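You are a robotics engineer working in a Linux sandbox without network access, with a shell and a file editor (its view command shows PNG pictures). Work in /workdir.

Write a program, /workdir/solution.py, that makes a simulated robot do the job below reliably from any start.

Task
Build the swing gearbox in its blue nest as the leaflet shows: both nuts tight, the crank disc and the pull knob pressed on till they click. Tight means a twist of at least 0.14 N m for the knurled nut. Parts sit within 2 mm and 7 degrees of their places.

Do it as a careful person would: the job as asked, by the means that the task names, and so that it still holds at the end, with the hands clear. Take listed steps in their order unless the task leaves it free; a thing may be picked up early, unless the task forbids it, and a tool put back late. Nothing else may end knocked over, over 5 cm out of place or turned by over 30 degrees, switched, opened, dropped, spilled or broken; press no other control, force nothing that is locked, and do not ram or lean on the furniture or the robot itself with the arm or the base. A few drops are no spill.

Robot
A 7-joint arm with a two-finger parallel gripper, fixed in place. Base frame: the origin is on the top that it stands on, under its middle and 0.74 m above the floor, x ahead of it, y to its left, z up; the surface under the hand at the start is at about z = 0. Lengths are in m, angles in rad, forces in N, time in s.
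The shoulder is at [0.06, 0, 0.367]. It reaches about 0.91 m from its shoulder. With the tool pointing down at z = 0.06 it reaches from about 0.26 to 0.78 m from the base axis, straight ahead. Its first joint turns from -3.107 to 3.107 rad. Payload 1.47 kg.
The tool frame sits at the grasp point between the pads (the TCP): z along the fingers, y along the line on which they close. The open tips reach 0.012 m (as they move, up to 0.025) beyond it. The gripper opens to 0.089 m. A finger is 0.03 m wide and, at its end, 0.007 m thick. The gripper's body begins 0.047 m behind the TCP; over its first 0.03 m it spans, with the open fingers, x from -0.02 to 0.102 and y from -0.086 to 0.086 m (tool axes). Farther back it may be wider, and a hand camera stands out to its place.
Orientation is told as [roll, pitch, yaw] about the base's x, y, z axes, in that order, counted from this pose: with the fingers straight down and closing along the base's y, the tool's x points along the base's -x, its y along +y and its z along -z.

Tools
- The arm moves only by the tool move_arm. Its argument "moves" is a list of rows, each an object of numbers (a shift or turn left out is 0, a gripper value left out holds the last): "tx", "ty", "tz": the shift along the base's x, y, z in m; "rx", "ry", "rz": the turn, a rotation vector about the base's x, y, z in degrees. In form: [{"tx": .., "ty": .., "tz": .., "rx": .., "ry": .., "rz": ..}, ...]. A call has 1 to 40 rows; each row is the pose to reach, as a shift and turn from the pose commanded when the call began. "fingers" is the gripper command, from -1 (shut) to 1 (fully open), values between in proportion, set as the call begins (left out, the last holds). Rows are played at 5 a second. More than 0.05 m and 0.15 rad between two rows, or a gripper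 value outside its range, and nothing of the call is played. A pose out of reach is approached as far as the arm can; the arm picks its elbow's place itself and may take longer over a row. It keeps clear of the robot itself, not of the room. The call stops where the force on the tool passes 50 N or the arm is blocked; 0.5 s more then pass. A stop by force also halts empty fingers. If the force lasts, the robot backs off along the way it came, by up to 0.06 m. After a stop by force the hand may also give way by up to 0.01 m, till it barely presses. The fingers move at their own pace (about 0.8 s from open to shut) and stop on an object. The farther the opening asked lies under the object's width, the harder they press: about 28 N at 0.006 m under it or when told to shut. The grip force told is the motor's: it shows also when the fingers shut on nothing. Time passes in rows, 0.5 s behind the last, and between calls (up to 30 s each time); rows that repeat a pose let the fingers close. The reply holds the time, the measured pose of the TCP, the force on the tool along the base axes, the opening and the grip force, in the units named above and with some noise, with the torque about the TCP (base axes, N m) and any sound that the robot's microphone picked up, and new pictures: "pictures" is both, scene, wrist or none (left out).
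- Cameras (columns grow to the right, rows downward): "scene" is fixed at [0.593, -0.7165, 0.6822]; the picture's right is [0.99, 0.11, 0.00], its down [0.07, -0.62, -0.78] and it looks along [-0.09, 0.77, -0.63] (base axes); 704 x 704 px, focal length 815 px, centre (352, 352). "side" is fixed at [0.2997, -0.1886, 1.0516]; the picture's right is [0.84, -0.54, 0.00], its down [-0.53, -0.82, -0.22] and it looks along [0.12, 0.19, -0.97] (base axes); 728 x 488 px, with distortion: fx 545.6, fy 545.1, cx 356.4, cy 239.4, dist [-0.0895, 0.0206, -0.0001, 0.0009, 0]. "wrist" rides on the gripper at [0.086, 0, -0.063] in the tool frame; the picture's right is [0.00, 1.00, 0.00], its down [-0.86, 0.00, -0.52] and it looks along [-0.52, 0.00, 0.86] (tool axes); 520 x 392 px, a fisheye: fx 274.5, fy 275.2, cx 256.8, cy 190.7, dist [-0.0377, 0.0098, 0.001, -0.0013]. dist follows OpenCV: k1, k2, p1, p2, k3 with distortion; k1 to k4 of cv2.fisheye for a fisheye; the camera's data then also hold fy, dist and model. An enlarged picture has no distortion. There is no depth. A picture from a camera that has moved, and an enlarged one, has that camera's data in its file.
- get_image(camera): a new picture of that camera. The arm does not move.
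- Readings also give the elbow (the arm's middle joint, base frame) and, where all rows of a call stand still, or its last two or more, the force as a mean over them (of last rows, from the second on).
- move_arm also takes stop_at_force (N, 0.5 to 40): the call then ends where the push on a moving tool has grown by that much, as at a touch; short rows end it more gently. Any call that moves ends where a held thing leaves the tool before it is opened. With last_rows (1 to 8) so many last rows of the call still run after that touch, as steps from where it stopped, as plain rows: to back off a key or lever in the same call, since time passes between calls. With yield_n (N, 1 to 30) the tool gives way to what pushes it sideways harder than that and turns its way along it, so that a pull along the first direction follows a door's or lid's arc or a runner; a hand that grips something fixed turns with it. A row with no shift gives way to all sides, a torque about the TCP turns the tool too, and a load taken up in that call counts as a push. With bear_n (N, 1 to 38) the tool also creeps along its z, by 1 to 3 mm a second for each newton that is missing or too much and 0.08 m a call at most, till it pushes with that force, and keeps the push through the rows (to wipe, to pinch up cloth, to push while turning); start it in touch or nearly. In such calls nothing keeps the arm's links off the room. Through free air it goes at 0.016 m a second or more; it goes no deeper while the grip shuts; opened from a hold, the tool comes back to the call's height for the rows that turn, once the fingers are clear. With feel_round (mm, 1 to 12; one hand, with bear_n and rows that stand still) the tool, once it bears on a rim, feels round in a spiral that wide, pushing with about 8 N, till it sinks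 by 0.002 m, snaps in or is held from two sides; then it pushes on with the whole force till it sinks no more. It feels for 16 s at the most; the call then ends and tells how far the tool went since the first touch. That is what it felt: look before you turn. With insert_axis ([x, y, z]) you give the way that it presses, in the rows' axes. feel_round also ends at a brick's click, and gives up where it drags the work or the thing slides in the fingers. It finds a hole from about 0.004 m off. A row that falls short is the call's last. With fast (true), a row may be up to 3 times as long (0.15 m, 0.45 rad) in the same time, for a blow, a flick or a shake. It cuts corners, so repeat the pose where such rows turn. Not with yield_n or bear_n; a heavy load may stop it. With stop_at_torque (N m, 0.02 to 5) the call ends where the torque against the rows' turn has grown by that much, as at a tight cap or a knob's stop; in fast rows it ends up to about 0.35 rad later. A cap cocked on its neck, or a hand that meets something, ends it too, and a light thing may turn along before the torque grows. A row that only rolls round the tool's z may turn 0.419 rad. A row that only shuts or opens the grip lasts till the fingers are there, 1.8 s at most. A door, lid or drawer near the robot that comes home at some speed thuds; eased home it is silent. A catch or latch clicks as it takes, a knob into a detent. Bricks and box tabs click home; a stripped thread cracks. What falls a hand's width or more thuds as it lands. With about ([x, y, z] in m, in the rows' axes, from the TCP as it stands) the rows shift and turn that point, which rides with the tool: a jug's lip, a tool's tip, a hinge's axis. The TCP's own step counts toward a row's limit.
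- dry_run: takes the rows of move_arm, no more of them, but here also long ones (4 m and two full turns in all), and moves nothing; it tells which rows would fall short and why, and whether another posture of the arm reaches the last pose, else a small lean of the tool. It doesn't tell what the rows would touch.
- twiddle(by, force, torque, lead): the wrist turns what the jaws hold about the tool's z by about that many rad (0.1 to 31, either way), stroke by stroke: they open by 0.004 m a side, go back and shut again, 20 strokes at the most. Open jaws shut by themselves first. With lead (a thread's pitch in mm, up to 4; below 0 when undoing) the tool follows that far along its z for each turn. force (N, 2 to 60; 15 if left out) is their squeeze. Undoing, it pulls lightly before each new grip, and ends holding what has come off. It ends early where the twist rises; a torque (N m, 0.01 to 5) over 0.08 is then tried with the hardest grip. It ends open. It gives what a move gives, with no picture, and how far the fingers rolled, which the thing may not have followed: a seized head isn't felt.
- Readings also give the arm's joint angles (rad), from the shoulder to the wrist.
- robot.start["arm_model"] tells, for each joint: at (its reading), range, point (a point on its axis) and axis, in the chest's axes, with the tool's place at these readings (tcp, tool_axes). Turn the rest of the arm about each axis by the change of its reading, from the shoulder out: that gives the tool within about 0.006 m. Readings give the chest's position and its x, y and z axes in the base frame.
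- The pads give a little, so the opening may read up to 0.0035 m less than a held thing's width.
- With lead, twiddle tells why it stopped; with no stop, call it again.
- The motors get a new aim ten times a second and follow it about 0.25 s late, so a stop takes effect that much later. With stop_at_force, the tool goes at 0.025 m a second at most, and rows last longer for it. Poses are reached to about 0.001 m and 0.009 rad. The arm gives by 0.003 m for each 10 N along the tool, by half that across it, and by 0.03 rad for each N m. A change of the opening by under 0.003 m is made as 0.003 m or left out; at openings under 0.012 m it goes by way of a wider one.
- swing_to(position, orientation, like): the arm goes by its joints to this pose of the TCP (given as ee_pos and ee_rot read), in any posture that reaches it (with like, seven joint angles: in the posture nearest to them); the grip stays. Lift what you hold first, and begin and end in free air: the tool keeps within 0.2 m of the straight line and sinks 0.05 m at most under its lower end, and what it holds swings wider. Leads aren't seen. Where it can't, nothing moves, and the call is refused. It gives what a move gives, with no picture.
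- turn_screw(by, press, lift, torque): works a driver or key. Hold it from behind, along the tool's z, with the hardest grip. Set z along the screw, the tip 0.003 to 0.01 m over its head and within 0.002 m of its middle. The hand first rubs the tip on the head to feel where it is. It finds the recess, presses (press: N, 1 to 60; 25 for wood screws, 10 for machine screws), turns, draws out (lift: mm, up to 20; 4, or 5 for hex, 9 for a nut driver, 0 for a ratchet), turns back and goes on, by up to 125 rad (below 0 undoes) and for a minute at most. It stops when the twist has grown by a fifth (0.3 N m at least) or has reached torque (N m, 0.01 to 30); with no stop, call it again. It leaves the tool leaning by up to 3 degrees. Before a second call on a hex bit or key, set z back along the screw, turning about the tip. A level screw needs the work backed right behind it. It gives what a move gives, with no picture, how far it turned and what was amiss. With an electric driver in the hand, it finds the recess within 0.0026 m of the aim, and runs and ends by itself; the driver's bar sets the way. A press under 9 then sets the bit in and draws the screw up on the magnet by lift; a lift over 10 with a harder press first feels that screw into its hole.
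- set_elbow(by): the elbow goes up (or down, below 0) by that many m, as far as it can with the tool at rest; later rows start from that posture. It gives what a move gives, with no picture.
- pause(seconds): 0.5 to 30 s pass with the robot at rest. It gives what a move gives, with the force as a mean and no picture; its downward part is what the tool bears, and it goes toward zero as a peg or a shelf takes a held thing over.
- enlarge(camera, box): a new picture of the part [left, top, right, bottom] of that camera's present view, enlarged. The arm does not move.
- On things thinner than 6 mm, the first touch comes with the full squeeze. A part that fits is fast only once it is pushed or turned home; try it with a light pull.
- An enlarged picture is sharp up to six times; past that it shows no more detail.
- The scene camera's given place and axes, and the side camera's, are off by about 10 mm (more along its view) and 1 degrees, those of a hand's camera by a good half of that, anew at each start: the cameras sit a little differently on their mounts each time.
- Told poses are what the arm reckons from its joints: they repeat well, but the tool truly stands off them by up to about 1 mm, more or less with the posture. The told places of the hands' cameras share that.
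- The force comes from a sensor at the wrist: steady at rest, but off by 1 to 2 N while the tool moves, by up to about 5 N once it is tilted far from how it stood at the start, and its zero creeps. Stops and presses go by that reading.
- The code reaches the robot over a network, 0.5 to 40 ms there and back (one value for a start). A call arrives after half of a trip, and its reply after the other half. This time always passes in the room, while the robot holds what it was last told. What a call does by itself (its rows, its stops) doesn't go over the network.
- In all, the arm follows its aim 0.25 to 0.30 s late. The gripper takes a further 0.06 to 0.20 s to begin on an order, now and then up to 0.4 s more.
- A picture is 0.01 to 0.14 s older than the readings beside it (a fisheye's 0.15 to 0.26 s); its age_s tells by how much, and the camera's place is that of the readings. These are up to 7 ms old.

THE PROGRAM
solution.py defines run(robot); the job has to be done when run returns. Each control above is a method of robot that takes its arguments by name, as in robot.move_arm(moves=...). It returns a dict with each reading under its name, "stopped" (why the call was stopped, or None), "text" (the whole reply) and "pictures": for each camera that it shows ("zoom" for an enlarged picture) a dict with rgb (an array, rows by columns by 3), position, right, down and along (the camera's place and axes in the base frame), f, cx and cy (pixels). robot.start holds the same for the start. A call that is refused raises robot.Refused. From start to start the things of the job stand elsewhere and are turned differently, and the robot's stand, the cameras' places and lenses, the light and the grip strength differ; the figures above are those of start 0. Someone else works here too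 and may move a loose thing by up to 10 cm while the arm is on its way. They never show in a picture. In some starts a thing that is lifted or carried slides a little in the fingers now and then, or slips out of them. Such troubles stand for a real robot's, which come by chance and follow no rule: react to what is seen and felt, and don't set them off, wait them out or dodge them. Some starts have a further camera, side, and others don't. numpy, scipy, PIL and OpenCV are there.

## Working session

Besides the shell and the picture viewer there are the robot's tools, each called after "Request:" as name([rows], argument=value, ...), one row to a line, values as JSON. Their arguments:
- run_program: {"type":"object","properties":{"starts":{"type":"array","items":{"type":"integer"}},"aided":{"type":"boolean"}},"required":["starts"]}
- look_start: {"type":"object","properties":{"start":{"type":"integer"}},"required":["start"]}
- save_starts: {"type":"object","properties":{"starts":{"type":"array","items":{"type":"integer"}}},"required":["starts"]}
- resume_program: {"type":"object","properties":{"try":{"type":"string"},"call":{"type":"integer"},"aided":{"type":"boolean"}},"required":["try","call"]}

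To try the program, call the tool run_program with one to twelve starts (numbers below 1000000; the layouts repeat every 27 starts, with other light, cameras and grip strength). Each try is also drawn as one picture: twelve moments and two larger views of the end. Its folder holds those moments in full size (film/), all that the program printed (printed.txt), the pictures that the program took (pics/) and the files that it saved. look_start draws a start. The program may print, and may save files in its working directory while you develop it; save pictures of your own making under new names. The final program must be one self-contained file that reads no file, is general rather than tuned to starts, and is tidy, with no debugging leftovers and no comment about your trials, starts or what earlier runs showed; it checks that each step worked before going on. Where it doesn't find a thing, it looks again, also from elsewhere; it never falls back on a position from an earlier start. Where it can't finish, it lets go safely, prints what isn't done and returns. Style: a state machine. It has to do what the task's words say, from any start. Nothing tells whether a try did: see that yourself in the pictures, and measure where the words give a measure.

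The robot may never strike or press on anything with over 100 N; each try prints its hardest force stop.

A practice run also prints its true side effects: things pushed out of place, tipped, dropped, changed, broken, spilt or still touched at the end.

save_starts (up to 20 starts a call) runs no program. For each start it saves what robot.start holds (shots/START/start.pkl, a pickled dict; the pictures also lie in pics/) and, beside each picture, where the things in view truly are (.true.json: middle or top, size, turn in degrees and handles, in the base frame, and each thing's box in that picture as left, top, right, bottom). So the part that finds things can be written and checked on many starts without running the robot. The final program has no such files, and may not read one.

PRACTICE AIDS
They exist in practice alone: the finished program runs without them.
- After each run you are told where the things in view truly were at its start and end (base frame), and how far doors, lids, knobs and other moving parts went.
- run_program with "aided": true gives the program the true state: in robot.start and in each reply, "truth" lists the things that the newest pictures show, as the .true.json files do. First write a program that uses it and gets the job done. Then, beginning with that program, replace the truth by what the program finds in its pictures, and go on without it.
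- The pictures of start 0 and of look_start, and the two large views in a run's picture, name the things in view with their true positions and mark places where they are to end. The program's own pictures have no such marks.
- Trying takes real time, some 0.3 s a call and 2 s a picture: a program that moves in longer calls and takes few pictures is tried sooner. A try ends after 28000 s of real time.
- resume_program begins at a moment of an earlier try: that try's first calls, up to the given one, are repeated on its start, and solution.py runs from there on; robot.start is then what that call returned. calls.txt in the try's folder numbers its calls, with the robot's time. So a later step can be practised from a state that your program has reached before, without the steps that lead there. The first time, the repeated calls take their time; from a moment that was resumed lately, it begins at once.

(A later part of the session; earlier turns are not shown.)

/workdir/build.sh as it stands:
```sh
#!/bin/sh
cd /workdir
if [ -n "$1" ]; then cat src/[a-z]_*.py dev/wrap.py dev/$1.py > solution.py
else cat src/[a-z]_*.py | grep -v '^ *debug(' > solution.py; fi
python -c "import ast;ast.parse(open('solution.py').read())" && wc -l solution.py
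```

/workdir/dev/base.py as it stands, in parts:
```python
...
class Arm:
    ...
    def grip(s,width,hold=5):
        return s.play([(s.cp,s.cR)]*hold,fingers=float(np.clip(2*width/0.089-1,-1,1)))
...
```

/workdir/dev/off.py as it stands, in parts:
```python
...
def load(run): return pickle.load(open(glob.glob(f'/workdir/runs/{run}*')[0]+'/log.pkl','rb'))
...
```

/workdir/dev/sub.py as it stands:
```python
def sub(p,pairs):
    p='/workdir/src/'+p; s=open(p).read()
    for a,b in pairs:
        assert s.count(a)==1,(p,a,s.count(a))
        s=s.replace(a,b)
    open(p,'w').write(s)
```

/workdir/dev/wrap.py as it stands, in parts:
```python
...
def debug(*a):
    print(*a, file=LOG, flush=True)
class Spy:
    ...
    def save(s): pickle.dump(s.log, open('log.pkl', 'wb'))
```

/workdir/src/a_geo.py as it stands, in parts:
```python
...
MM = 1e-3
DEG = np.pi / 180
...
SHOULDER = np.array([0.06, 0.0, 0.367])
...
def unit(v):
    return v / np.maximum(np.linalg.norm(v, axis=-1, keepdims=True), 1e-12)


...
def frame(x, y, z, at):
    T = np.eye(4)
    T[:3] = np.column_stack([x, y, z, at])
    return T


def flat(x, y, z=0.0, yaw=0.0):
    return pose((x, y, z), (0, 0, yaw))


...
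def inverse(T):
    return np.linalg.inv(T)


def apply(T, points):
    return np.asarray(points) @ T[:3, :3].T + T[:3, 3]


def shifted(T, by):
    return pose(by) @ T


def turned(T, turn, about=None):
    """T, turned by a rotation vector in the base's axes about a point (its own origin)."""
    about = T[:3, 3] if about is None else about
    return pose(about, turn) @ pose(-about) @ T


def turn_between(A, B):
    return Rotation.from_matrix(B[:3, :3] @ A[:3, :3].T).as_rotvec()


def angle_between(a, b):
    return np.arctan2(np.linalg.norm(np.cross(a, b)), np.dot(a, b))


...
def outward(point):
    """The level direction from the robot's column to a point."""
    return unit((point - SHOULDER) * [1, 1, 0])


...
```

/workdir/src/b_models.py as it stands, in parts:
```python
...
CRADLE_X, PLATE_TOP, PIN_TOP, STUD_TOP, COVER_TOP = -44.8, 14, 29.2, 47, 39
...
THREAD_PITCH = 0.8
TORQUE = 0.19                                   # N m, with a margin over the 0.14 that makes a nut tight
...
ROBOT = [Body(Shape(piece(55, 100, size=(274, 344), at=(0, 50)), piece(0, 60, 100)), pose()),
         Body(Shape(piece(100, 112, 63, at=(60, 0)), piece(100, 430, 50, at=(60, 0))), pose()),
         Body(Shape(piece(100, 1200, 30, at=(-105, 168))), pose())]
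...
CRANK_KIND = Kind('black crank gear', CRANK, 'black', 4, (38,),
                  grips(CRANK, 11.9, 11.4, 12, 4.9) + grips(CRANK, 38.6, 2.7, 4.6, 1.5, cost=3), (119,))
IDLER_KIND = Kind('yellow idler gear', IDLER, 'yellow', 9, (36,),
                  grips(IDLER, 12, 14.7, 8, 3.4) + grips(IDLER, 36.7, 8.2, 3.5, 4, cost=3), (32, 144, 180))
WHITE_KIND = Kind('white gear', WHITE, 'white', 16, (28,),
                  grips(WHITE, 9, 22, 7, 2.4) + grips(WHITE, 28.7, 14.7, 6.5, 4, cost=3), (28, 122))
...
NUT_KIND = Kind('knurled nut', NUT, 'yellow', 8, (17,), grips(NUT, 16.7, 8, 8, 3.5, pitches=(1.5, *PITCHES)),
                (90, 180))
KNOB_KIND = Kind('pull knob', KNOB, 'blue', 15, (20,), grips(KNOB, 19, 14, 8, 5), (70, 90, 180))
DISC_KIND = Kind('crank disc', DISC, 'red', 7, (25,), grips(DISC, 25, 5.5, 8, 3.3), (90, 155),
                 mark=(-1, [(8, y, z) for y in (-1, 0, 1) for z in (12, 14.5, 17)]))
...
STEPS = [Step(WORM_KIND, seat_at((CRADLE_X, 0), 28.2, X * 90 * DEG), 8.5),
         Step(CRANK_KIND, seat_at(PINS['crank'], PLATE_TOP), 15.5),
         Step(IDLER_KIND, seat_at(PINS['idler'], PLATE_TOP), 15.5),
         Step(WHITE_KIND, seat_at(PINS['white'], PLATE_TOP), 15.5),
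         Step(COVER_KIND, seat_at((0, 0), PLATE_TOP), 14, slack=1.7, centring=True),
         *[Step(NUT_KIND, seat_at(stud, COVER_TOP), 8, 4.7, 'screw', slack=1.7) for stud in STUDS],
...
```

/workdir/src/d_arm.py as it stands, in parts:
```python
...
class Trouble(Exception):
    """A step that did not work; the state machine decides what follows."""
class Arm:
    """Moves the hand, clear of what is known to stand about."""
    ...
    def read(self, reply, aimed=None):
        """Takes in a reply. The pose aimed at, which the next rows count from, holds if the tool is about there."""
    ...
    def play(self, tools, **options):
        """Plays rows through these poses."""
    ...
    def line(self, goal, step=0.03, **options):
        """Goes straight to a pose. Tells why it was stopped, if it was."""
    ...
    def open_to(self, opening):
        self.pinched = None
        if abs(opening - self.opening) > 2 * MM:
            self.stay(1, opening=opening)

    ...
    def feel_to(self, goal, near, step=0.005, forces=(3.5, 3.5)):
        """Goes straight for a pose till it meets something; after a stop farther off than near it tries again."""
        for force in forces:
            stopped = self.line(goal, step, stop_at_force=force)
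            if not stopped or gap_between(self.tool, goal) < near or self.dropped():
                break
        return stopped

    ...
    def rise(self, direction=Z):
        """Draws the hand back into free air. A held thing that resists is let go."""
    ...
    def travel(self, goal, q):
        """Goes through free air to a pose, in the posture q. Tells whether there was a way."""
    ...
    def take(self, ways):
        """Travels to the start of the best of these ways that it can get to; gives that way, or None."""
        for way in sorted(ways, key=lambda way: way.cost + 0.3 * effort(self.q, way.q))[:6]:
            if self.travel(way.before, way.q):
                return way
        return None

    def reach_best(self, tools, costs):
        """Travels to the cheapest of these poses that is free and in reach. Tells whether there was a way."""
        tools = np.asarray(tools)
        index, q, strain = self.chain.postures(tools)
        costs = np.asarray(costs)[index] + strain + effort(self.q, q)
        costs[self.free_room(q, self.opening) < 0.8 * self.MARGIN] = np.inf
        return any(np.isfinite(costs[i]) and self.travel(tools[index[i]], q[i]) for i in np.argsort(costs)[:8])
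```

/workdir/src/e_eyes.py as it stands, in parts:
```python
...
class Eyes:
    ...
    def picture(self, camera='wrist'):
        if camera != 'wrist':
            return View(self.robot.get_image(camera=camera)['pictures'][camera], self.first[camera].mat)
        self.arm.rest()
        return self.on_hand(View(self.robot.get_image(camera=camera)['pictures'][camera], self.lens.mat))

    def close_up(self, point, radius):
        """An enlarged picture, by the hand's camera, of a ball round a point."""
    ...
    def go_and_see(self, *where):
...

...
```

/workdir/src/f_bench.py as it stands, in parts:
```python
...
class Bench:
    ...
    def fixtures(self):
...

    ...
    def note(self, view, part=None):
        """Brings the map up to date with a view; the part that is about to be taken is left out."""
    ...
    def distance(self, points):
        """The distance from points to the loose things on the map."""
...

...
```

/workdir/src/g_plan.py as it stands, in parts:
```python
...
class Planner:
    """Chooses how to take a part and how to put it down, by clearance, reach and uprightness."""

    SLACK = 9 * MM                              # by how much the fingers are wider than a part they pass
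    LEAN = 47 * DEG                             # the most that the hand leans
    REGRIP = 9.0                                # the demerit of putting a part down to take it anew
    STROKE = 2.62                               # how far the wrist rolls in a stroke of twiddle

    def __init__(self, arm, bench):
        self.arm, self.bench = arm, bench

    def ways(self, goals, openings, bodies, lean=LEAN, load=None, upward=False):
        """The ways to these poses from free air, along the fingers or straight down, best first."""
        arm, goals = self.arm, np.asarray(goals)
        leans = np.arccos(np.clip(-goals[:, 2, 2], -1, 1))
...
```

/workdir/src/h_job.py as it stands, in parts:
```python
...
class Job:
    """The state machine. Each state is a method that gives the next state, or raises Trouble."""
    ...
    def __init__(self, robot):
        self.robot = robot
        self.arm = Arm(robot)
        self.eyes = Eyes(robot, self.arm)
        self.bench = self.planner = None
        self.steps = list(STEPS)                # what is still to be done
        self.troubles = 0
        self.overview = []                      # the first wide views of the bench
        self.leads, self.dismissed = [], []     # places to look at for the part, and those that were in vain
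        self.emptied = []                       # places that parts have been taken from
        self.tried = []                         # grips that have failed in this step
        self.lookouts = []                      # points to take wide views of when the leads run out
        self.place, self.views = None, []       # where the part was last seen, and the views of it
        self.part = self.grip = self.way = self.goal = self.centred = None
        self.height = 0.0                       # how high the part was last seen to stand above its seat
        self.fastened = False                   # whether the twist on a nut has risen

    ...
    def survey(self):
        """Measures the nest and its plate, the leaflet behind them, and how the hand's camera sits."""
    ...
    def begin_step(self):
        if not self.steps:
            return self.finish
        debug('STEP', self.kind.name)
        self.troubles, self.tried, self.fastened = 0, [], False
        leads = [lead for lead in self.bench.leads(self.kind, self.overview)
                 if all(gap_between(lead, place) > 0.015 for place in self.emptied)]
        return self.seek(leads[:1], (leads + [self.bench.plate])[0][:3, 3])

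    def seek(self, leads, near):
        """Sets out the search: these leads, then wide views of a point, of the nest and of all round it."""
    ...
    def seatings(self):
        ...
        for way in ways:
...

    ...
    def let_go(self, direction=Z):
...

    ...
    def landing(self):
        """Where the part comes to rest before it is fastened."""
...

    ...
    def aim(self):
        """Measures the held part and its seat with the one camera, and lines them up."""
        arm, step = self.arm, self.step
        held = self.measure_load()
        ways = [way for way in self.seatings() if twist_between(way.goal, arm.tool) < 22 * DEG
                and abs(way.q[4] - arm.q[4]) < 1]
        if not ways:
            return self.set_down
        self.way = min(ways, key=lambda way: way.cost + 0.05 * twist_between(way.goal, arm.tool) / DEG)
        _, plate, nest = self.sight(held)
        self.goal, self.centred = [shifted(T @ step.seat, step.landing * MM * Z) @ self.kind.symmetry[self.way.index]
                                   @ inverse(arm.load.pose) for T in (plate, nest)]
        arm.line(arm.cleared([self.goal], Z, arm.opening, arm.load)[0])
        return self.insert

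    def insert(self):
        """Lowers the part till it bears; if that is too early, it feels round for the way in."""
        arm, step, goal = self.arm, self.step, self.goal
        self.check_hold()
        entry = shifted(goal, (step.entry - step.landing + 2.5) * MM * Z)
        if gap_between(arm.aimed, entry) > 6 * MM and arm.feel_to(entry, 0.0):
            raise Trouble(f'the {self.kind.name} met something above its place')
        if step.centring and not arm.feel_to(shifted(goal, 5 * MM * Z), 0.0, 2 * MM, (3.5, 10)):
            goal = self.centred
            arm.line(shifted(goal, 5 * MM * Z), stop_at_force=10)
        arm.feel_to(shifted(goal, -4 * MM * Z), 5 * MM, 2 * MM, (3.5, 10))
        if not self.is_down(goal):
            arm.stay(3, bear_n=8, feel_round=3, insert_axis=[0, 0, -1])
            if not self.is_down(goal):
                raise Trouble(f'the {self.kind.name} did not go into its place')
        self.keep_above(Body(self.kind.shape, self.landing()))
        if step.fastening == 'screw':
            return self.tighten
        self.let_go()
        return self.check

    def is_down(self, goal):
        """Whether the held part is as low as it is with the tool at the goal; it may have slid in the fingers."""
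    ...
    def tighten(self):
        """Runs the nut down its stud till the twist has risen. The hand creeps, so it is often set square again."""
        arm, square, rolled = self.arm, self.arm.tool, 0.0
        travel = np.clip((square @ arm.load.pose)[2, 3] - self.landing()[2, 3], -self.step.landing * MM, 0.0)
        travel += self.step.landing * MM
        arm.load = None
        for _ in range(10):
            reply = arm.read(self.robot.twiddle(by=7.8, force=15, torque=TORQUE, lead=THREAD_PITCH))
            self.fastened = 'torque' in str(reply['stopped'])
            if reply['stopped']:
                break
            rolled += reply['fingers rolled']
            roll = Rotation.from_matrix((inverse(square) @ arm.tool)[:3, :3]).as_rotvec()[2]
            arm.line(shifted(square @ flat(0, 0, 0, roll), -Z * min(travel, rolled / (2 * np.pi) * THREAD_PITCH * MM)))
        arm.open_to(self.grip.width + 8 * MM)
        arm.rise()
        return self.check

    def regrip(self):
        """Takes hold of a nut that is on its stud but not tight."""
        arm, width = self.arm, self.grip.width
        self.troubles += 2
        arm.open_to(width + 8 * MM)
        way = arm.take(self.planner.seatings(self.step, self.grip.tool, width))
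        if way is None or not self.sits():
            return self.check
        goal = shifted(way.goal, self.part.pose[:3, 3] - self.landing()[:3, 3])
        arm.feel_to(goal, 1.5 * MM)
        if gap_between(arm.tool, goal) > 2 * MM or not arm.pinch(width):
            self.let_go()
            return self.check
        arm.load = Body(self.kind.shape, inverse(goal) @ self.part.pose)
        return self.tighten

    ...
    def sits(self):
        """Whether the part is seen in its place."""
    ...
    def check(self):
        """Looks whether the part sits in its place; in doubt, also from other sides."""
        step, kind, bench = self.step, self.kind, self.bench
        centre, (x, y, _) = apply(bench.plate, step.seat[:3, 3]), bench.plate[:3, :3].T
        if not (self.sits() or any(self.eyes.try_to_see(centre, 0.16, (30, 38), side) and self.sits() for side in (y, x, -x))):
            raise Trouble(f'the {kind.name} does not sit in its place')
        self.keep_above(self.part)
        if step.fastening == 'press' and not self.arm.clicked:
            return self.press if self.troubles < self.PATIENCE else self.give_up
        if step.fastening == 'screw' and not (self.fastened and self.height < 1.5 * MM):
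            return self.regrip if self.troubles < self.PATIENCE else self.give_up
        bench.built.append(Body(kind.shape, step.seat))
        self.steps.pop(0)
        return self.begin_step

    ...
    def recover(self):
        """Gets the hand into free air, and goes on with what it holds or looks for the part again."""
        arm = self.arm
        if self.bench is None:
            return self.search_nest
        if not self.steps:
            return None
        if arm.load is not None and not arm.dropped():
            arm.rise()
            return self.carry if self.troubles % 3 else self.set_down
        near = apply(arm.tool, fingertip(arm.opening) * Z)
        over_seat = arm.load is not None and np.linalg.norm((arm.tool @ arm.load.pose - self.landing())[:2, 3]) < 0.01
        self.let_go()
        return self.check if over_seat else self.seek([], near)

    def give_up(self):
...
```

```bash
cd /workdir && python - <<'E'
import pickle,glob,numpy as np
np.set_printoptions(precision=2,suppress=True,linewidth=200)
K='joints allow a turn about the tool\'s z of'
for p in sorted(glob.glob('runs/015*')):
    L=pickle.load(open(p+'/log.pkl','rb'))
    prev=None;allow=None;first=True
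    for i,(n,k,r) in enumerate(L):
        if n=='twiddle':
            if first or r['stopped']: print(p[-2:],i,'r%.2f'%np.hypot(prev['ee_pos'][0]-.06,prev['ee_pos'][1]),np.array(prev['joint angles'])[[0,2,4,6]],prev.get(K),'->',np.array(r['joint angles'])[[0,2,4,6]],r.get('fingers rolled'),r.get('strokes'),(r['stopped'] or '')[:60], 'dxy%.0f'%(1000*np.linalg.norm(np.subtract(r['ee_pos'],prev['ee_pos'])[:2])))
            first=bool(r['stopped'])
        if 'ee_pos' in r: prev=r
print(L[0][2]['arm_model']['range'])
E
sed -n '/STEP knurled/,$p' runs/015_start62/debug.txt | cut -c1-260 | sed -n 20,75p
```

```text
58 153 r0.51 [ 0.41  0.02 -0.03 -0.97] [4.712, -2.793] -> [ 0.59 -0.16  0.17  0.41] 7.802 4  dxy1
58 161 r0.51 [ 0.76 -0.32  0.36  1.7 ] [1.745, -5.76] -> [ 0.68 -0.24  0.26  1.4 ] 6.58 4 the twist at the wrist rose to the torque asked for dxy2
58 187 r0.48 [ 0.54 -0.41 -2.69 -0.42] [4.014, -2.793] -> [ 0.79 -0.83 -2.22  0.77] 7.802 4  dxy1
58 195 r0.48 [ 0.91 -1.07 -1.95  2.05] [1.047, -5.76] -> [ 0.89 -1.01 -2.02  1.7 ] 6.336 4 the twist at the wrist rose to the torque asked for dxy1
61 175 r0.24 [-0.86 -0.27 -2.84 -2.52] [6.283, -0.698] -> [-0.07 -1.22 -1.77  1.02] 7.802 3  dxy1
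61 183 r0.24 [-0.04 -1.24 -1.71  2.38] [0.698, -6.283] -> [-0.08 -1.2  -1.76  1.91] 5.986 4 the twist at the wrist rose to the torque asked for dxy1
61 207 r0.31 [-0.77 -0.39 -2.69 -0.04] [3.84, -3.316] -> [-0.28 -1.   -2.03  0.83] 7.802 4  dxy1
61 215 r0.31 [-0.13 -1.18 -1.8   2.1 ] [0.873, -6.283] -> [-0.18 -1.13 -1.84  1.77] 6.144 4 the twist at the wrist rose to the torque asked for dxy0
62 190 r0.18 [-1.09  0.46  2.63 -2.5 ] [2.967, -1.047] -> [-1.64  1.14  1.97 -2.21] 2.618 2 the arm was blocked; the commanded pose is now the measured  dxy52
62 199 r0.18 [-1.07  0.41  2.7  -2.6 ] [2.967, -1.047] -> [-1.58  1.09  2.   -2.24] 2.618 2 the arm was blocked; the commanded pose is now the measured  dxy28
62 211 r0.18 [-1.13  0.52  2.58 -2.43] [2.967, -1.047] -> [-1.57  1.09  2.   -2.23] 2.618 2 the arm was blocked; the commanded pose is now the measured  dxy30
64 160 r0.21 [0.44 0.34 2.77 0.09] [3.316, -2.793] -> [0.3  0.52 2.59 1.82] 7.802 4  dxy0
64 168 r0.21 [0.23 0.67 2.31 1.52] [2.443, -1.571] -> [0.14 0.76 2.22 1.31] 6.754 5 the twist at the wrist rose to the torque asked for dxy0
64 190 r0.26 [0.24 0.34 2.77 0.22] [3.142, -4.363] -> [0.17 0.44 2.63 1.9 ] 7.802 4  dxy1
64 198 r0.26 [-0.2   0.9   2.08  0.78] [3.316, -4.014] -> [0.   0.68 2.29 1.37] 6.528 5 the twist at the wrist rose to the torque asked for dxy0
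67 221 r0.73 [ 0.13  0.02 -0.01 -0.17] [3.316, -2.967] -> [ 0.2  -0.16  0.2   1.27] 7.802 4  dxy1
67 229 r0.73 [ 0.26 -0.34  0.39  2.64] [0.524, -5.934] -> [ 0.12  0.05 -0.04  0.06] 6.51 5 the twist at the wrist rose to the torque asked for dxy1
67 251 r0.67 [ 0.1  -0.   -0.01 -0.38] [3.84, -2.967] -> [ 0.23 -0.22  0.23  1.03] 7.802 4  dxy1
67 259 r0.67 [ 0.36 -0.42  0.46  2.36] [0.873, -5.934] -> [ 0.08  0.03 -0.04  0.14] 6.842 5 the twist at the wrist rose to the torque asked for dxy1
68 206 r0.36 [ 0.63  0.01  0.   -0.14] [4.014, -3.84] -> [ 0.89 -0.2   0.23  1.21] 7.802 4  dxy1
68 214 r0.36 [ 1.15 -0.41  0.5   2.43] [1.047, -6.283] -> [ 1.06 -0.34  0.43  2.21] 6.318 4 the twist at the wrist rose to the torque asked for dxy1
68 236 r0.43 [ 0.62  0.01 -0.02  0.2 ] [3.665, -4.014] -> [ 0.91 -0.25  0.27  1.51] 7.802 4  dxy1
68 244 r0.43 [ 1.18 -0.48  0.56  2.71] [0.698, -6.283] -> [ 1.09 -0.4   0.47  2.37] 5.952 4 the twist at the wrist rose to the torque asked for dxy0
69 150 r0.23 [ 0.83 -0.32 -2.78 -0.85] [4.887, -2.443] -> [ 1.15 -0.72 -2.38  0.22] 7.802 4  dxy1
69 158 r0.22 [ 1.36 -1.01 -1.98  1.18] [2.094, -5.411] -> [ 1.3  -0.94 -2.05  0.98] 6.772 5 the twist at the wrist rose to the torque asked for dxy0
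69 180 r0.28 [ 0.7  -0.35 -2.73 -0.34] [4.363, -2.967] -> [ 1.04 -0.79 -2.23  0.65] 7.802 4  dxy0
69 188 r0.28 [ 1.28 -1.07 -1.9   1.75] [1.396, -5.934] -> [ 1.25 -1.04 -1.94  1.67] 6.667 4 the twist at the wrist rose to the torque asked for dxy1
[[-3.05433, 3.05433], [-2.02458, 2.05949], [-3.05433, 3.05433], [-0.05236, 3.15905], [-3.05433, 3.05433], [-1.65806, 3.10669], [-3.05433, 3.05433]]
STATE aim
  #166 enlarge
held [(np.float64(0.66), array([-0.1, -0. , -0. ]), array([ 0. ,  0.2, -0. ])), (np.float64(0.69), array([ 0.3,  0. , -0.4]), array([ 0. ,  1.1, -0. ]))]
STATE set_down
  #167 enlarge
held [(np.float64(0.67), array([ 0.3, -0.1, -0.4]), array([ 0. ,  0.4, -0. ])), (np.float64(0.67), array([ 0.5, -0. , -0.6]), array([ 0. ,  0.8, -0. ]))]
  #168 swing  t207.7 w365 c33 p[0.192, -0.3018, 0.0753] r[0. 0. 0.] F[-0.5, 0.3, -0.6] o0.0166 g21.5    dq 0.06
  #169 move_8 {'stop_at_force': 3.5} t210.0 w368 c33 p[0.1927, -0.3016, 0.0366] r[0. 0. 0.] F[-0.4, 0.2, -0.5] o0.0166 g21.6   
  #170 move_5 {'stop_at_force': 3.5} t211.5 w371 c33 p[0.1926, -0.3012, 0.0311] r[0. 0. 0.] F[-0.5, 0.3, 0.0] o0.0166 g21.6  stopped in row 5: the force on the tool changed by as much as was asked; the commanded pose now lies on the ro 
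  #171 move_1 {'fingers': -0.447} t213.4 w374 c33 p[0.1918, -0.3022, 0.0313] r[0. 0. 0.] F[-0.4, 0.5, -0.3] o0.0241 g0.1 {'mean force': [-0.41, 0.29, -0.36]}  
  #172 move_4  t214.8 w375 c33 p[0.1923, -0.3018, 0.07] r[0. 0. 0.] F[-0.5, 0.2, -0.6] o0.0241 g0.0   
STATE find
  #173 swing  t216.0 w377 c33 p[0.2396, -0.3024, 0.1303] r[-0.  0.  0.] F[-0.4, 0.2, -0.2] o0.0241 g0.1    dq 0.03
  #175 enlarge
identify knurled nut [[0.79, 0.94], [0.81, 0.95]] 2 0.79 0.94 [ 0.193 -0.301  0.007] 0
STATE approach
  #176 swing  t221.2 w385 c36 p[0.1927, -0.3009, 0.07] r[-0.   -0.   -0.08] F[-0.1, 0.3, -0.6] o0.0241 g0.0    dq 0.10
grip 0.0167 0 1.56 2.61 [-1.327  0.527  0.245  2.2    2.855 -0.443 -0.775]
  #178 enlarge
identify knurled nut [[0.76, 0.89], [0.78, 0.92]] 2 0.76 0.89 [ 0.192 -0.301  0.007] 0
STATE grasp
  #179 move_1  t223.3 w389 c36 p[0.1919, -0.3009, 0.0711] r[-0.   -0.   -0.08] F[-0.3, 0.2, -0.5] o0.0241 g0.0   
  #180 move_8 {'stop_at_force': 3.5} t225.4 w391 c36 p[0.1922, -0.3012, 0.0317] r[-0.   -0.   -0.08] F[-0.3, 0.2, -0.3] o0.0241 g0.0   
  #181 move_1 {'fingers': -0.804} t226.6 w392 c37 p[0.192, -0.3011, 0.0319] r[-0.   -0.   -0.08] F[-0.4, 0.2, -0.2] o0.0166 g21.7 {'mean force': [-0.32, 0.17, -0.26]}  
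  #182 move_4 {'stop_at_force': 12} t228.9 w396 c37 p[0.1917, -0.3009, 0.0761] r[-0.   -0.   -0.08] F[-0.3, 0.3, -0.7] o0.0166 g21.2   
STATE carry
  #183 swing  t230.9 w401 c37 p[0.206, -0.213, 0.0963] r[-0.01 -0.01  1.14] F[-0.3, 0.3, -0.6] o0.0166 g21.1    dq 0.05
  #184 swing  t232.8 w404 c37 p[0.1836, -0.1328, 0.0865] r[-0.    0.    2.36] F[-0.4, 0.2, -0.6] o0.0166 g20.7    dq 0.16
STATE aim
  #186 enlarge
held [(np.float64(0.71), array([-0.8,  0.1,  0.7]), array([-0. , -1.3, -0. ])), (np.float64(0.71), array([-1.3,  0.1,  1.2]), array([-0. , -2.1, -0. ]))]
  #187 enlarge
sight 0.71 [-0.63 -0.16 -0.14  0.   -0.06 -0.1  -0.41 -0.03  0.06]
  #188 move_1  t235.0 w410 c37 p[0.1835, -0.1328, 0.0871] r[-0.    0.02  2.36] F[0.3, 0.2, -0.8] o0.0166 g21.3   
STATE insert
  #189 move_8 {'stop_at_force': 3.5} t237.1 w417 c37 p[0.1834, -0.133, 0.0752] r[-0.    0.02  2.36] F[0.2, 0.7, -0.1] o0.0163 g21.3  stopped in row 8: the force on the tool changed by as much as was asked; the commanded pose now lies on the ro 
height -0.2 [ 0.2 -0.4]
STATE tighten
  #190 twidd {'by': 7.8, 'force': 15, 'torque': 0.19, 'lead': 0.8} t249.3 w456 c37 p[0.2258, -0.1635, 0.0866] r[0.02 0.12 2.84] F[-0.6, 0.0, -0.5] o0.0259 g0.1 {'fingers rolled': 2.618, 'strokes': 2} the arm was blocked; the commanded pose is now the measured 
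STATE check
  #192 enlarge
sight 0.66 [-0.86 -0.41  0.15 -0.11 -0.04 -0.04  0.02  1.09  0.1 ]
check 0.87 [-0.6  0.1  4. ] 1.9 False
STATE regrip
  #193 swing  t251.9 w460 c38 p[0.1879, -0.1511, 0.0864] r[0.03 0.04 2.61] F[-0.1, -0.2, -0.6] o0.0259 g0.1    dq 0.05
  #194 swing  t253.2 w462 c38 p[0.1845, -0.1325, 0.0927] r[0.   0.   2.36] F[-0.2, 0.5, -0.8] o0.0259 g0.1    dq 0.04
  #196 enlarge
sight 0.68 [-0.36 -0.25 -0.05 -0.01  0.03 -0.12 -0.08 -0.61 -0.15]
check 0.91 [-0.2  0.2  4.2] 2.4 False
  #197 move_4 {'stop_at_force': 3.5} t255.9 w466 c38 p[0.1841, -0.1325, 0.0744] r[-0.    0.    2.36] F[-0.9, 0.5, -1.0] o0.0259 g0.0   
  #198 move_1 {'fingers': -0.804} t257.6 w472 c38 p[0.1837, -0.1323, 0.0743] r[-0.    0.    2.36] F[-0.8, 0.4, -0.4] o0.0166 g21.7 {'mean force': [-0.9, 0.42, -0.58]}  
STATE tighten
  #199 twidd {'by': 7.8, 'force': 15, 'torque': 0.19, 'lead': 0.8} t269.8 w515 c38 p[0.2059, -0.1486, 0.0794] r[0.02 0.05 2.85] F[-0.5, 0.3, -0.5] o0.0259 g0.1 {'fingers rolled': 2.618, 'strokes': 2} the arm was blocked; the commanded pose is now the measured 
  #200 move_1  t270.4 w516 c38 p[0.207, -0.1487, 0.0795] r[0.02 0.05 2.85] F[-0.5, 0.3, -0.4] o0.0259 g0.0  stopped in row 1: the arm was blocked (arm near the robot's body); the commanded pose is now the measured one 
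  #201 move_1  t271.0 w517 c38 p[0.2067, -0.1484, 0.0794] r[0.02 0.05 2.85] F[-0.7, 0.2, -0.4] o0.0259 g0.1  stopped in row 1: the arm was blocked (arm near the robot's body); the commanded pose is now the measured one 
  #202 move_1  t271.6 w517 c38 p[0.2075, -0.1482, 0.0795] r[0.02 0.05 2.85] F[-0.4, 0.3, -0.5] o0.0259 g0.1  stopped in row 1: the arm was blocked (arm near the robot's body); the commanded pose is now the measured one 
```

```bash
cd /workdir && sed -n 186,193p runs/015_start62/calls.txt | cut -c1-200; cat > dev/r5.py <<'E'
def run(robot):
    spy = Spy(robot)
    arm = Arm.__new__(Arm); arm.robot = spy; arm.clicked = False; arm.read(robot.start)
    square = arm.tool; S = 2.0
    for stroke in range(1, 30):
        r = arm.read(spy.twiddle(by=S, force=15, torque=0.19, lead=0.8))
        print(stroke, r['clock'], r['fingers rolled'], r['strokes'], arm.q[[0, 2, 4, 6]], (arm.tool - square)[:3, 3] / MM, angle_between(arm.tool[:3, 2], square[:3, 2]) / DEG, r['opening'], r['stopped'])
        if r['stopped']: break
        goal = shifted(square, -Z * min(4.7, stroke * S / 2 / np.pi * 0.8) * MM)
        start = arm.aimed; turn, shift = turn_between(start, goal), goal[:3, 3] - start[:3, 3]
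        r = arm.play([shifted(turned(start, s * turn), s * shift) for s in np.arange(1, 7) / 6], fast=True)
        print('      back', r['clock'], arm.q[[0, 2, 4, 6]], (arm.tool - goal)[:3, 3] / MM, turn_between(goal, arm.tool) / DEG, r['stopped'])
    print(arm.line(shifted(arm.aimed, 0.03 * Z)))
    spy.save()
E
./build.sh r5
```

```text
186 233.8 s enlarge
187 233.9 s enlarge
188 235.0 s move_arm
189 237.1 s move_arm
190 249.3 s twiddle
191 250.3 s pause
192 250.3 s enlarge
193 251.9 s swing_to
1825 solution.py
```

Request:
resume_program(try="015_start62", call=189, aided=true)

```text
start 62: the program ran to its end; ended at 544 s after 32 calls; force stops 0; side effects: none; picture: runs/016_start62/film.png
truly, at the start (base frame, m): crank gear middle [0.345, -0.054, 0.017], turned 98.0 degrees; idler gear middle [0.271, -0.323, 0.01], turned -135.0 degrees; worm gear middle [0.39, 0.102, 0.018], turned -179.0 degrees; steel worm middle [0.21, -0.316, 0.004], turned -152.0 degrees; gearbox cover middle [0.305, -0.45, 0.014], turned -170.0 degrees; knurled nut middle [0.053, -0.285, 0.006], turned -108.0 degrees; knurled nut middle [0.173, -0.469, 0.006], turned 171.0 degrees; crank disc middle [0.285, -0.066, 0.009], turned 39.0 degrees; pull knob middle [0.037, -0.333, 0.01], turned 142.0 degrees; gearbox leaflet middle [0.49, -0.147, 0.133], turned -94.0 degrees; gearbox plate middle [0.204, -0.142, 0.028], turned -94.0 degrees
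truly, at the end (base frame, m): crank gear middle [0.202, -0.169, 0.031], turned 87.0 degrees; idler gear middle [0.204, -0.143, 0.024], turned -142.0 degrees; worm gear middle [0.206, -0.117, 0.032], turned -161.0 degrees; steel worm middle [0.208, -0.098, 0.028], turned 85.0 degrees; gearbox cover middle [0.204, -0.143, 0.028], turned -94.0 degrees; knurled nut middle [0.183, -0.132, 0.046], turned 127.0 degrees; knurled nut middle [0.173, -0.469, 0.006], turned 171.0 degrees; crank disc middle [0.285, -0.066, 0.009], turned 39.0 degrees; pull knob middle [0.037, -0.333, 0.01], turned 142.0 degrees; gearbox plate middle [0.204, -0.143, 0.028], turned -94.0 degrees; gearbox leaflet middle [0.491, -0.147, 0.133], turned -94.0 degrees
 [-1.098  0.517  2.491  0.22 ] [-1.3  1.2 -2.9] 0.3004018188666231 0.0259 None
      back 337.4 [-1.307  0.805  2.185 -0.276] [-0.8    0.6   -0.763] [  1.762  -1.095 -94.405] stopped in row 4: the arm was blocked (arm near the robot's body); the commanded pose is now the measured one
9 363.5 2.007 4 [-1.199  0.71   2.215 -0.03 ] [ 0.1  1.4 -3.1] 0.4535514137841231 0.0255 None
      back 364.5 [-1.257  0.796  2.098 -0.204] [ 0.4    0.9   -1.208] [  1.204  -1.22  -90.964] stopped in row 3: the arm was blocked (arm near the robot's body); the commanded pose is now the measured one
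10 390.9 2.007 4 [-1.262  0.78   2.185 -0.054] [-0.6  0.6 -2.1] 0.9446075938397894 0.0259 None
      back 391.8 [-1.302  0.826  2.138 -0.154] [-0.6    0.4    0.346] [  0.914  -0.965 -97.271] stopped in row 2: the arm was blocked (arm near the robot's body); the commanded pose is now the measured one
11 417.9 2.007 4 [-1.234  0.761  2.203  0.04 ] [-0.1  1.1 -1.6] 1.334215580849545 0.0255 None
      back 418.9 [-1.306  0.846  2.115 -0.159] [0.    1.1   1.001] [  0.608  -0.926 -94.692] stopped in row 3: the arm was blocked (arm near the robot's body); the commanded pose is now the measured one
12 445.0 2.007 4 [-1.265  0.798  2.19   0.019] [ 0.9  1.3 -1.1] 1.4161774102990632 0.0259 None
      back 445.9 [-1.295  0.834  2.152 -0.073] [0.8   1.4   1.856] [   0.56    -0.98  -101.797] stopped in row 2: the arm was blocked (arm near the robot's body); the commanded pose is now the measured one
13 472.3 2.007 4 [-1.178  0.703  2.26   0.237] [ 1.1  1.6 -1.5] 1.8857985138634834 0.0248 None
      back 473.3 [-1.246  0.791  2.149  0.014] [0.1  1.2  1.41] [   0.189   -1.033 -106.32 ] stopped in row 3: the arm was blocked (arm near the robot's body); the commanded pose is now the measured one
14 498.8 2.007 4 [-1.196  0.73   2.229  0.182] [ 0.7  0.7 -0.7] 2.022827499059536 0.0255 None
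      back 499.8 [-1.248  0.803  2.117 -0.023] [0.2   0.7   2.065] [   0.083   -1.129 -101.79 ] stopped in row 3: the arm was blocked (arm near the robot's body); the commanded pose is now the measured one
15 526.3 2.007 4 [-1.161  0.698  2.246  0.262] [ 0.   0.9 -0.1] 2.1114797449491034 0.0248 None
      back 527.3 [-1.236  0.789  2.157  0.037] [-0.9   0.9   3.42] [  -0.154   -1.459 -107.452] stopped in row 3: the arm was blocked (arm near the robot's body); the commanded pose is now the measured one
16 542.8 0.698 1 [-1.316  0.845  2.286  0.056] [-0.1  3.2  4.8] 1.6023558354531702 0.0 the grip shut on nothing
None
```

```bash
cd /workdir && head -18 runs/016_start62/printed.txt | cut -c1-200; python - <<'E'
import pickle
L=pickle.load(open('/workdir/runs/016_start62/log.pkl','rb'))
print(L[0][2].keys())
for i in (1,2,3): print(L[i][2]['text'])
E
```

```text
1 244.8 2.007 2 [-0.876  0.075  3.075 -1.096] [0.1 0.2 0.1] 0.12306878192485546 0.0259 None
      back 246.7 [-1.292  0.763  2.304 -2.07 ] [ 0.2    0.2   -0.045] [0.04  0.041 0.   ] None
2 254.6 2.007 2 [-0.951  0.22   2.902 -0.859] [-0.4  1.1 -0.6] 0.43160901487410075 0.0259 None
      back 256.3 [-1.426  0.915  2.178 -1.934] [0.7   0.    0.009] [0.445 0.042 0.292] None
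3 264.3 2.007 2 [-1.051  0.356  2.772 -0.695] [-1.   0.2 -0.3] 0.3315661637757922 0.0252 None
      back 266.0 [-1.302  0.808  2.183 -1.414] [ 0.3    0.7   -1.236] [  0.604  -0.449 -28.69 ] stopped in row 6: the arm was blocked (arm near the robot's body); the commanded pose is now the measure
4 274.0 2.007 2 [-0.956  0.257  2.827 -0.251] [ 0.   0.7 -1.9] 0.08561993354153156 0.0248 None
      back 275.6 [-1.323  0.826  2.183 -1.115] [ 0.8    0.5   -0.781] [  1.031  -0.661 -45.989] stopped in row 6: the arm was blocked (arm near the robot's body); the commanded pose is now the measure
5 290.1 2.007 3 [-1.121  0.567  2.421 -0.45 ] [-0.5  1.5 -2.4] 0.17793252650406605 0.0248 None
      back 291.4 [-1.325  0.827  2.182 -0.859] [-0.5    1.2   -0.927] [  1.248  -0.726 -60.601] stopped in row 4: the arm was blocked (arm near the robot's body); the commanded pose is now the measure
6 305.6 2.007 2 [-1.089  0.511  2.499 -0.126] [ 0.   1.4 -2.5] 0.08959116328550677 0.0259 None
      back 306.9 [-1.342  0.841  2.185 -0.661] [ 0.8    0.7   -0.772] [  1.614  -0.802 -72.405] stopped in row 5: the arm was blocked (arm near the robot's body); the commanded pose is now the measure
7 320.9 2.007 2 [-1.115  0.531  2.508  0.063] [-0.1  0.9 -2. ] 0.3597585991879127 0.0259 None
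      back 322.1 [-1.29   0.784  2.21  -0.386] [ 0.     0.8   -1.417] [  1.849  -1.01  -89.708] stopped in row 4: the arm was blocked (arm near the robot's body); the commanded pose is now the measure
8 336.2 2.007 2 [-1.098  0.517  2.491  0.22 ] [-1.3  1.2 -2.9] 0.3004018188666231 0.0259 None
      back 337.4 [-1.307  0.805  2.185 -0.276] [-0.8    0.6   -0.763] [  1.762  -1.095 -94.405] stopped in row 4: the arm was blocked (arm near the robot's body); the commanded pose is now the measure
9 363.5 2.007 4 [-1.199  0.71   2.215 -0.03 ] [ 0.1  1.4 -3.1] 0.4535514137841231 0.0255 None
      back 364.5 [-1.257  0.796  2.098 -0.204] [ 0.4    0.9   -1.208] [  1.204  -1.22  -90.964] stopped in row 3: the arm was blocked (arm near the robot's body); the commanded pose is now the measure
dict_keys(['stopped', 'text', 'clock', 'ee_pos', 'ee_rot', 'wrist_force', 'ft_torque', 'opening', 'gripper_force', 'joint angles', 'elbow', "joints allow a turn about the tool's z of", 'chest position', 'chest axes', 'stopped in row 8', 'truth', 'pictures', 'arm_model'])
clock: 244.8
ee_pos: [0.1833, -0.1328, 0.0753]
ee_rot: [-0.019, -0.011, 0.358]
wrist_force: [-0.3, 0.2, -0.7]
mean force: [-0.84, 0.36, -0.56]
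ft_torque: [0.0, -0.06, -0.02]
opening: 0.0259
gripper_force: 0.0
joint angles: [-0.876, 0.195, 0.075, 2.749, 3.075, -0.176, -1.096]
elbow: [0.1321, -0.0808, 0.6443]
chest position: [0.0001, 0.0, 0.3669]
chest axes: [[1.0, 0.0, 0.0], [0.0, 1.0, 0.0], [0.0, 0.0, 1.0]]
fingers rolled: 2.007
strokes: 2
clock: 246.7
ee_pos: [0.1834, -0.1328, 0.0749]
ee_rot: [-0.002, 0.023, 2.358]
wrist_force: [-0.5, 0.3, -0.3]
ft_torque: [-0.02, -0.08, -0.01]
opening: 0.0259
gripper_force: 0.1
joint angles: [-1.292, 0.194, 0.763, 2.854, 2.304, -0.185, -2.07]
elbow: [0.121, -0.08, 0.6469]
joints allow a turn about the tool's z of: [2.967, -0.349]
chest position: [0.0001, 0.0, 0.3669]
chest axes: [[1.0, 0.0, 0.0], [0.0, 1.0, 0.0], [0.0, 0.0, 1.0]]
clock: 254.6
ee_pos: [0.1828, -0.1319, 0.0746]
ee_rot: [-0.014, -0.009, 0.358]
wrist_force: [-0.3, 0.3, -0.7]
mean force: [-0.41, 0.32, -0.74]
ft_torque: [-0.02, -0.07, -0.01]
opening: 0.0259
gripper_force: 0.0
joint angles: [-0.951, 0.199, 0.22, 2.756, 2.902, -0.178, -0.859]
elbow: [0.1321, -0.0819, 0.6441]
chest position: [0.0001, 0.0, 0.3669]
chest axes: [[1.0, 0.0, 0.0], [0.0, 1.0, 0.0], [0.0, 0.0, 1.0]]
fingers rolled: 2.007
strokes: 2
```

```bash
cd /workdir && python - <<'E'
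import sys; sys.path.insert(0,'dev')
from sub import sub
sub('h_job.py',[
('''        """Runs the nut down its stud till the twist has risen. The hand creeps, so it is often set square again."""
        arm, square, rolled = self.arm, self.arm.tool, 0.0
''','''        """Runs the nut down its stud till the twist has risen.

        The arm creeps as it rolls to and fro, so it often starts afresh; near its own body, after each stroke.
        """
        arm, square, rolled = self.arm, self.arm.tool, 0.0
        turn = Planner.STROKE if np.linalg.norm((square[:3, 3] - SHOULDER)[:2]) < 0.22 else 4 * Planner.STROKE
'''),
('''        arm.load = None
        for _ in range(10):
            reply = arm.read(self.robot.twiddle(by=7.8, force=15, torque=TORQUE, lead=THREAD_PITCH))
            self.fastened = 'torque' in str(reply['stopped'])
            if reply['stopped']:
                break
            rolled += reply['fingers rolled']
            roll = Rotation.from_matrix((inverse(square) @ arm.tool)[:3, :3]).as_rotvec()[2]
            arm.line(shifted(square @ flat(0, 0, 0, roll), -Z * min(travel, rolled / (2 * np.pi) * THREAD_PITCH * MM)))
        arm.open_to(self.grip.width + 8 * MM)
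        arm.rise()
        return self.check
''','''        arm.load, self.placed = None, True
        while True:
            reply = arm.read(self.robot.twiddle(by=turn, force=15, torque=TORQUE, lead=THREAD_PITCH))
            self.fastened, rolled = 'torque' in str(reply['stopped']), rolled + turn
            arm.open_to(self.grip.width + 8 * MM)
            arm.rise()
            if reply['stopped'] or rolled > 20 * np.pi or not arm.travel(self.way.before, self.way.q):
                return self.check
            arm.feel_to(shifted(square, -Z * min(travel, rolled / (2 * np.pi) * THREAD_PITCH * MM)), 1.5 * MM)
'''),
('''        way = arm.take(self.planner.seatings(self.step, self.grip.tool, width))
        if way is None or not self.sits():
            return self.check
        goal = shifted(way.goal,''','''        self.way = arm.take(self.planner.seatings(self.step, self.grip.tool, width))
        if self.way is None or not self.sits():
            return self.check
        goal = shifted(self.way.goal,'''),
('''        if not ways:
            return self.set_down
''','''        if not ways:
            raise Trouble(f'the {self.kind.name} lies askew in the fingers')
'''),
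('''        self.let_go()
        return self.check

    def is_down''','''        self.placed = True
        self.let_go()
        return self.check

    def is_down'''),
('''for side in (y, x, -x))):
''','''for side in (y, x, -x))):
            self.placed = False
'''),
('''        over_seat = arm.load is not None and np.linalg.norm((arm.tool @ arm.load.pose - self.landing())[:2, 3]) < 0.01
        self.let_go()
        return self.check if over_seat else self.seek([], near)
''','''        self.placed |= arm.load is not None and np.linalg.norm((arm.tool @ arm.load.pose - self.landing())[:2, 3]) < 0.01
        self.let_go()
        return self.check if self.placed else self.seek([], near)
'''),
('''        self.fastened = False                   # whether''','''        self.placed = False                     # whether the part has been left at its seat
        self.fastened = False                   # whether'''),
("self.troubles, self.tried, self.fastened = 0, [], False","self.troubles, self.tried, self.placed, self.fastened = 0, [], False, False"),
])
sub('g_plan.py',[("STROKE = 2.62                               # how far the wrist rolls in a stroke of twiddle","STROKE = 2.3                                # how far the wrist rolls in one stroke on a nut")])
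sub('b_models.py',[
("PINS['crank'], PLATE_TOP), 15.5)","PINS['crank'], PLATE_TOP), 15.5, slack=11)"),
("PINS['idler'], PLATE_TOP), 15.5)","PINS['idler'], PLATE_TOP), 15.5, slack=11)"),
("PINS['white'], PLATE_TOP), 15.5)","PINS['white'], PLATE_TOP), 15.5, slack=11)"),
])
E
cat > dev/r6.py <<'E'
def run(robot):
    spy = Spy(robot); job = Job(spy); arm = job.arm
    rnd = np.random.default_rng(int(abs(robot.start['ee_pos'][1]) * 1e4))
    NAME = {CRANK_KIND.name: 'crank gear', IDLER_KIND.name: 'idler gear', WHITE_KIND.name: 'worm gear', NUT_KIND.name: 'knurled nut', KNOB_KIND.name: 'pull knob', DISC_KIND.name: 'crank disc'}
    job.start(); job.survey(); marks = []
    for step in [STEPS[i] for i in (1, 2, 3, 5, 7, 8)]:
        try:
            job.steps = [step]; state = job.begin_step
            while state != job.carry: state = state()
            kind = step.kind
            b = job.bench
            spots = b.grid[::10, ::10].reshape(-1, 3)
            gaps = np.min([body.distance(spots + 3 * MM * Z) for body in [b, *b.fixtures()]], 0)
            gaps = np.min([gaps, *[body.distance(spots + 0.07 * Z) - 0.08 for body in b.furniture + ROBOT]], 0)
            r = np.linalg.norm((spots - SHOULDER)[:, :2], axis=1)
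            spot = spots[np.argmax(np.minimum(gaps, 0.09) - 0.5 * np.abs(r - 0.5) + 0.02 * rnd.random(len(r)))] * [1, 1, 0]
            want = rnd.uniform(75, 115)
            tools, costs = [], []
            for lean in range(60, 121, 10):
                for az in range(-90, 91, 30):
                    for h in (0.07, 0.09, 0.11, 0.14):
                        d = apply(flat(0, 0, 0, az * DEG), outward(spot)); z = d * np.sin(lean * DEG) - Z * np.cos(lean * DEG); y = unit(np.cross(d, Z)); x = np.cross(y, z)
                        if x[2] < 0: x, y = -x, -y
                        tools.append(frame(x, y, z, spot + h * Z)); costs.append(0.1 * abs(lean - want) + 40 * h)
            ok = arm.reach_best(tools, costs)
            debug('DROP', kind.name, ok, round(angle_between(arm.tool[:3, 2], -Z) / DEG), arm.tool[:3, 3])
            arm.load = None; arm.open_to(job.grip.width + 0.03); spy.pause(seconds=2)
            job.eyes.go_and_see(spot, 0.33, (10, 20)); v = job.eyes.picture(); b.note(v)
            t = min([t for t in spy.truth if t['name'] == NAME[kind.name]], key=lambda t: np.linalg.norm(np.array(t['centre']) - spot))
            c = np.array(t['centre']); m = [len(spy.log) - 1]
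            job.eyes.go_and_see(c, 0.19, (5, 12)); job.eyes.close_up(c, 0.055 + 0.6 * kind.shape.radius); m.append(len(spy.log) - 1)
            for k in range(2):
                a = rnd.uniform(0, 2 * np.pi)
                job.eyes.go_and_see(c, 0.14, (30, 38), np.array([np.cos(a), np.sin(a), 0])); job.eyes.close_up(c, kind.shape.radius + 0.015); m.append(len(spy.log) - 1)
            marks.append((NAME[kind.name], m, t)); print(t['name'], t['tilt'], round(np.linalg.norm((c - spot)[:2]), 3))
        except Exception as e:
            print(step.kind.name, repr(e)); debug(traceback.format_exc())
            try: job.let_go()
            except Exception: pass
    pickle.dump(marks, open('marks.pkl', 'wb')); spy.save()
    pickle.dump((job.eyes.trim, job.bench.nest.pose, job.bench.plate, job.arm.furniture[1].pose), open('cal.pkl', 'wb'))
E
./build.sh r6
```

```text
1856 solution.py
```

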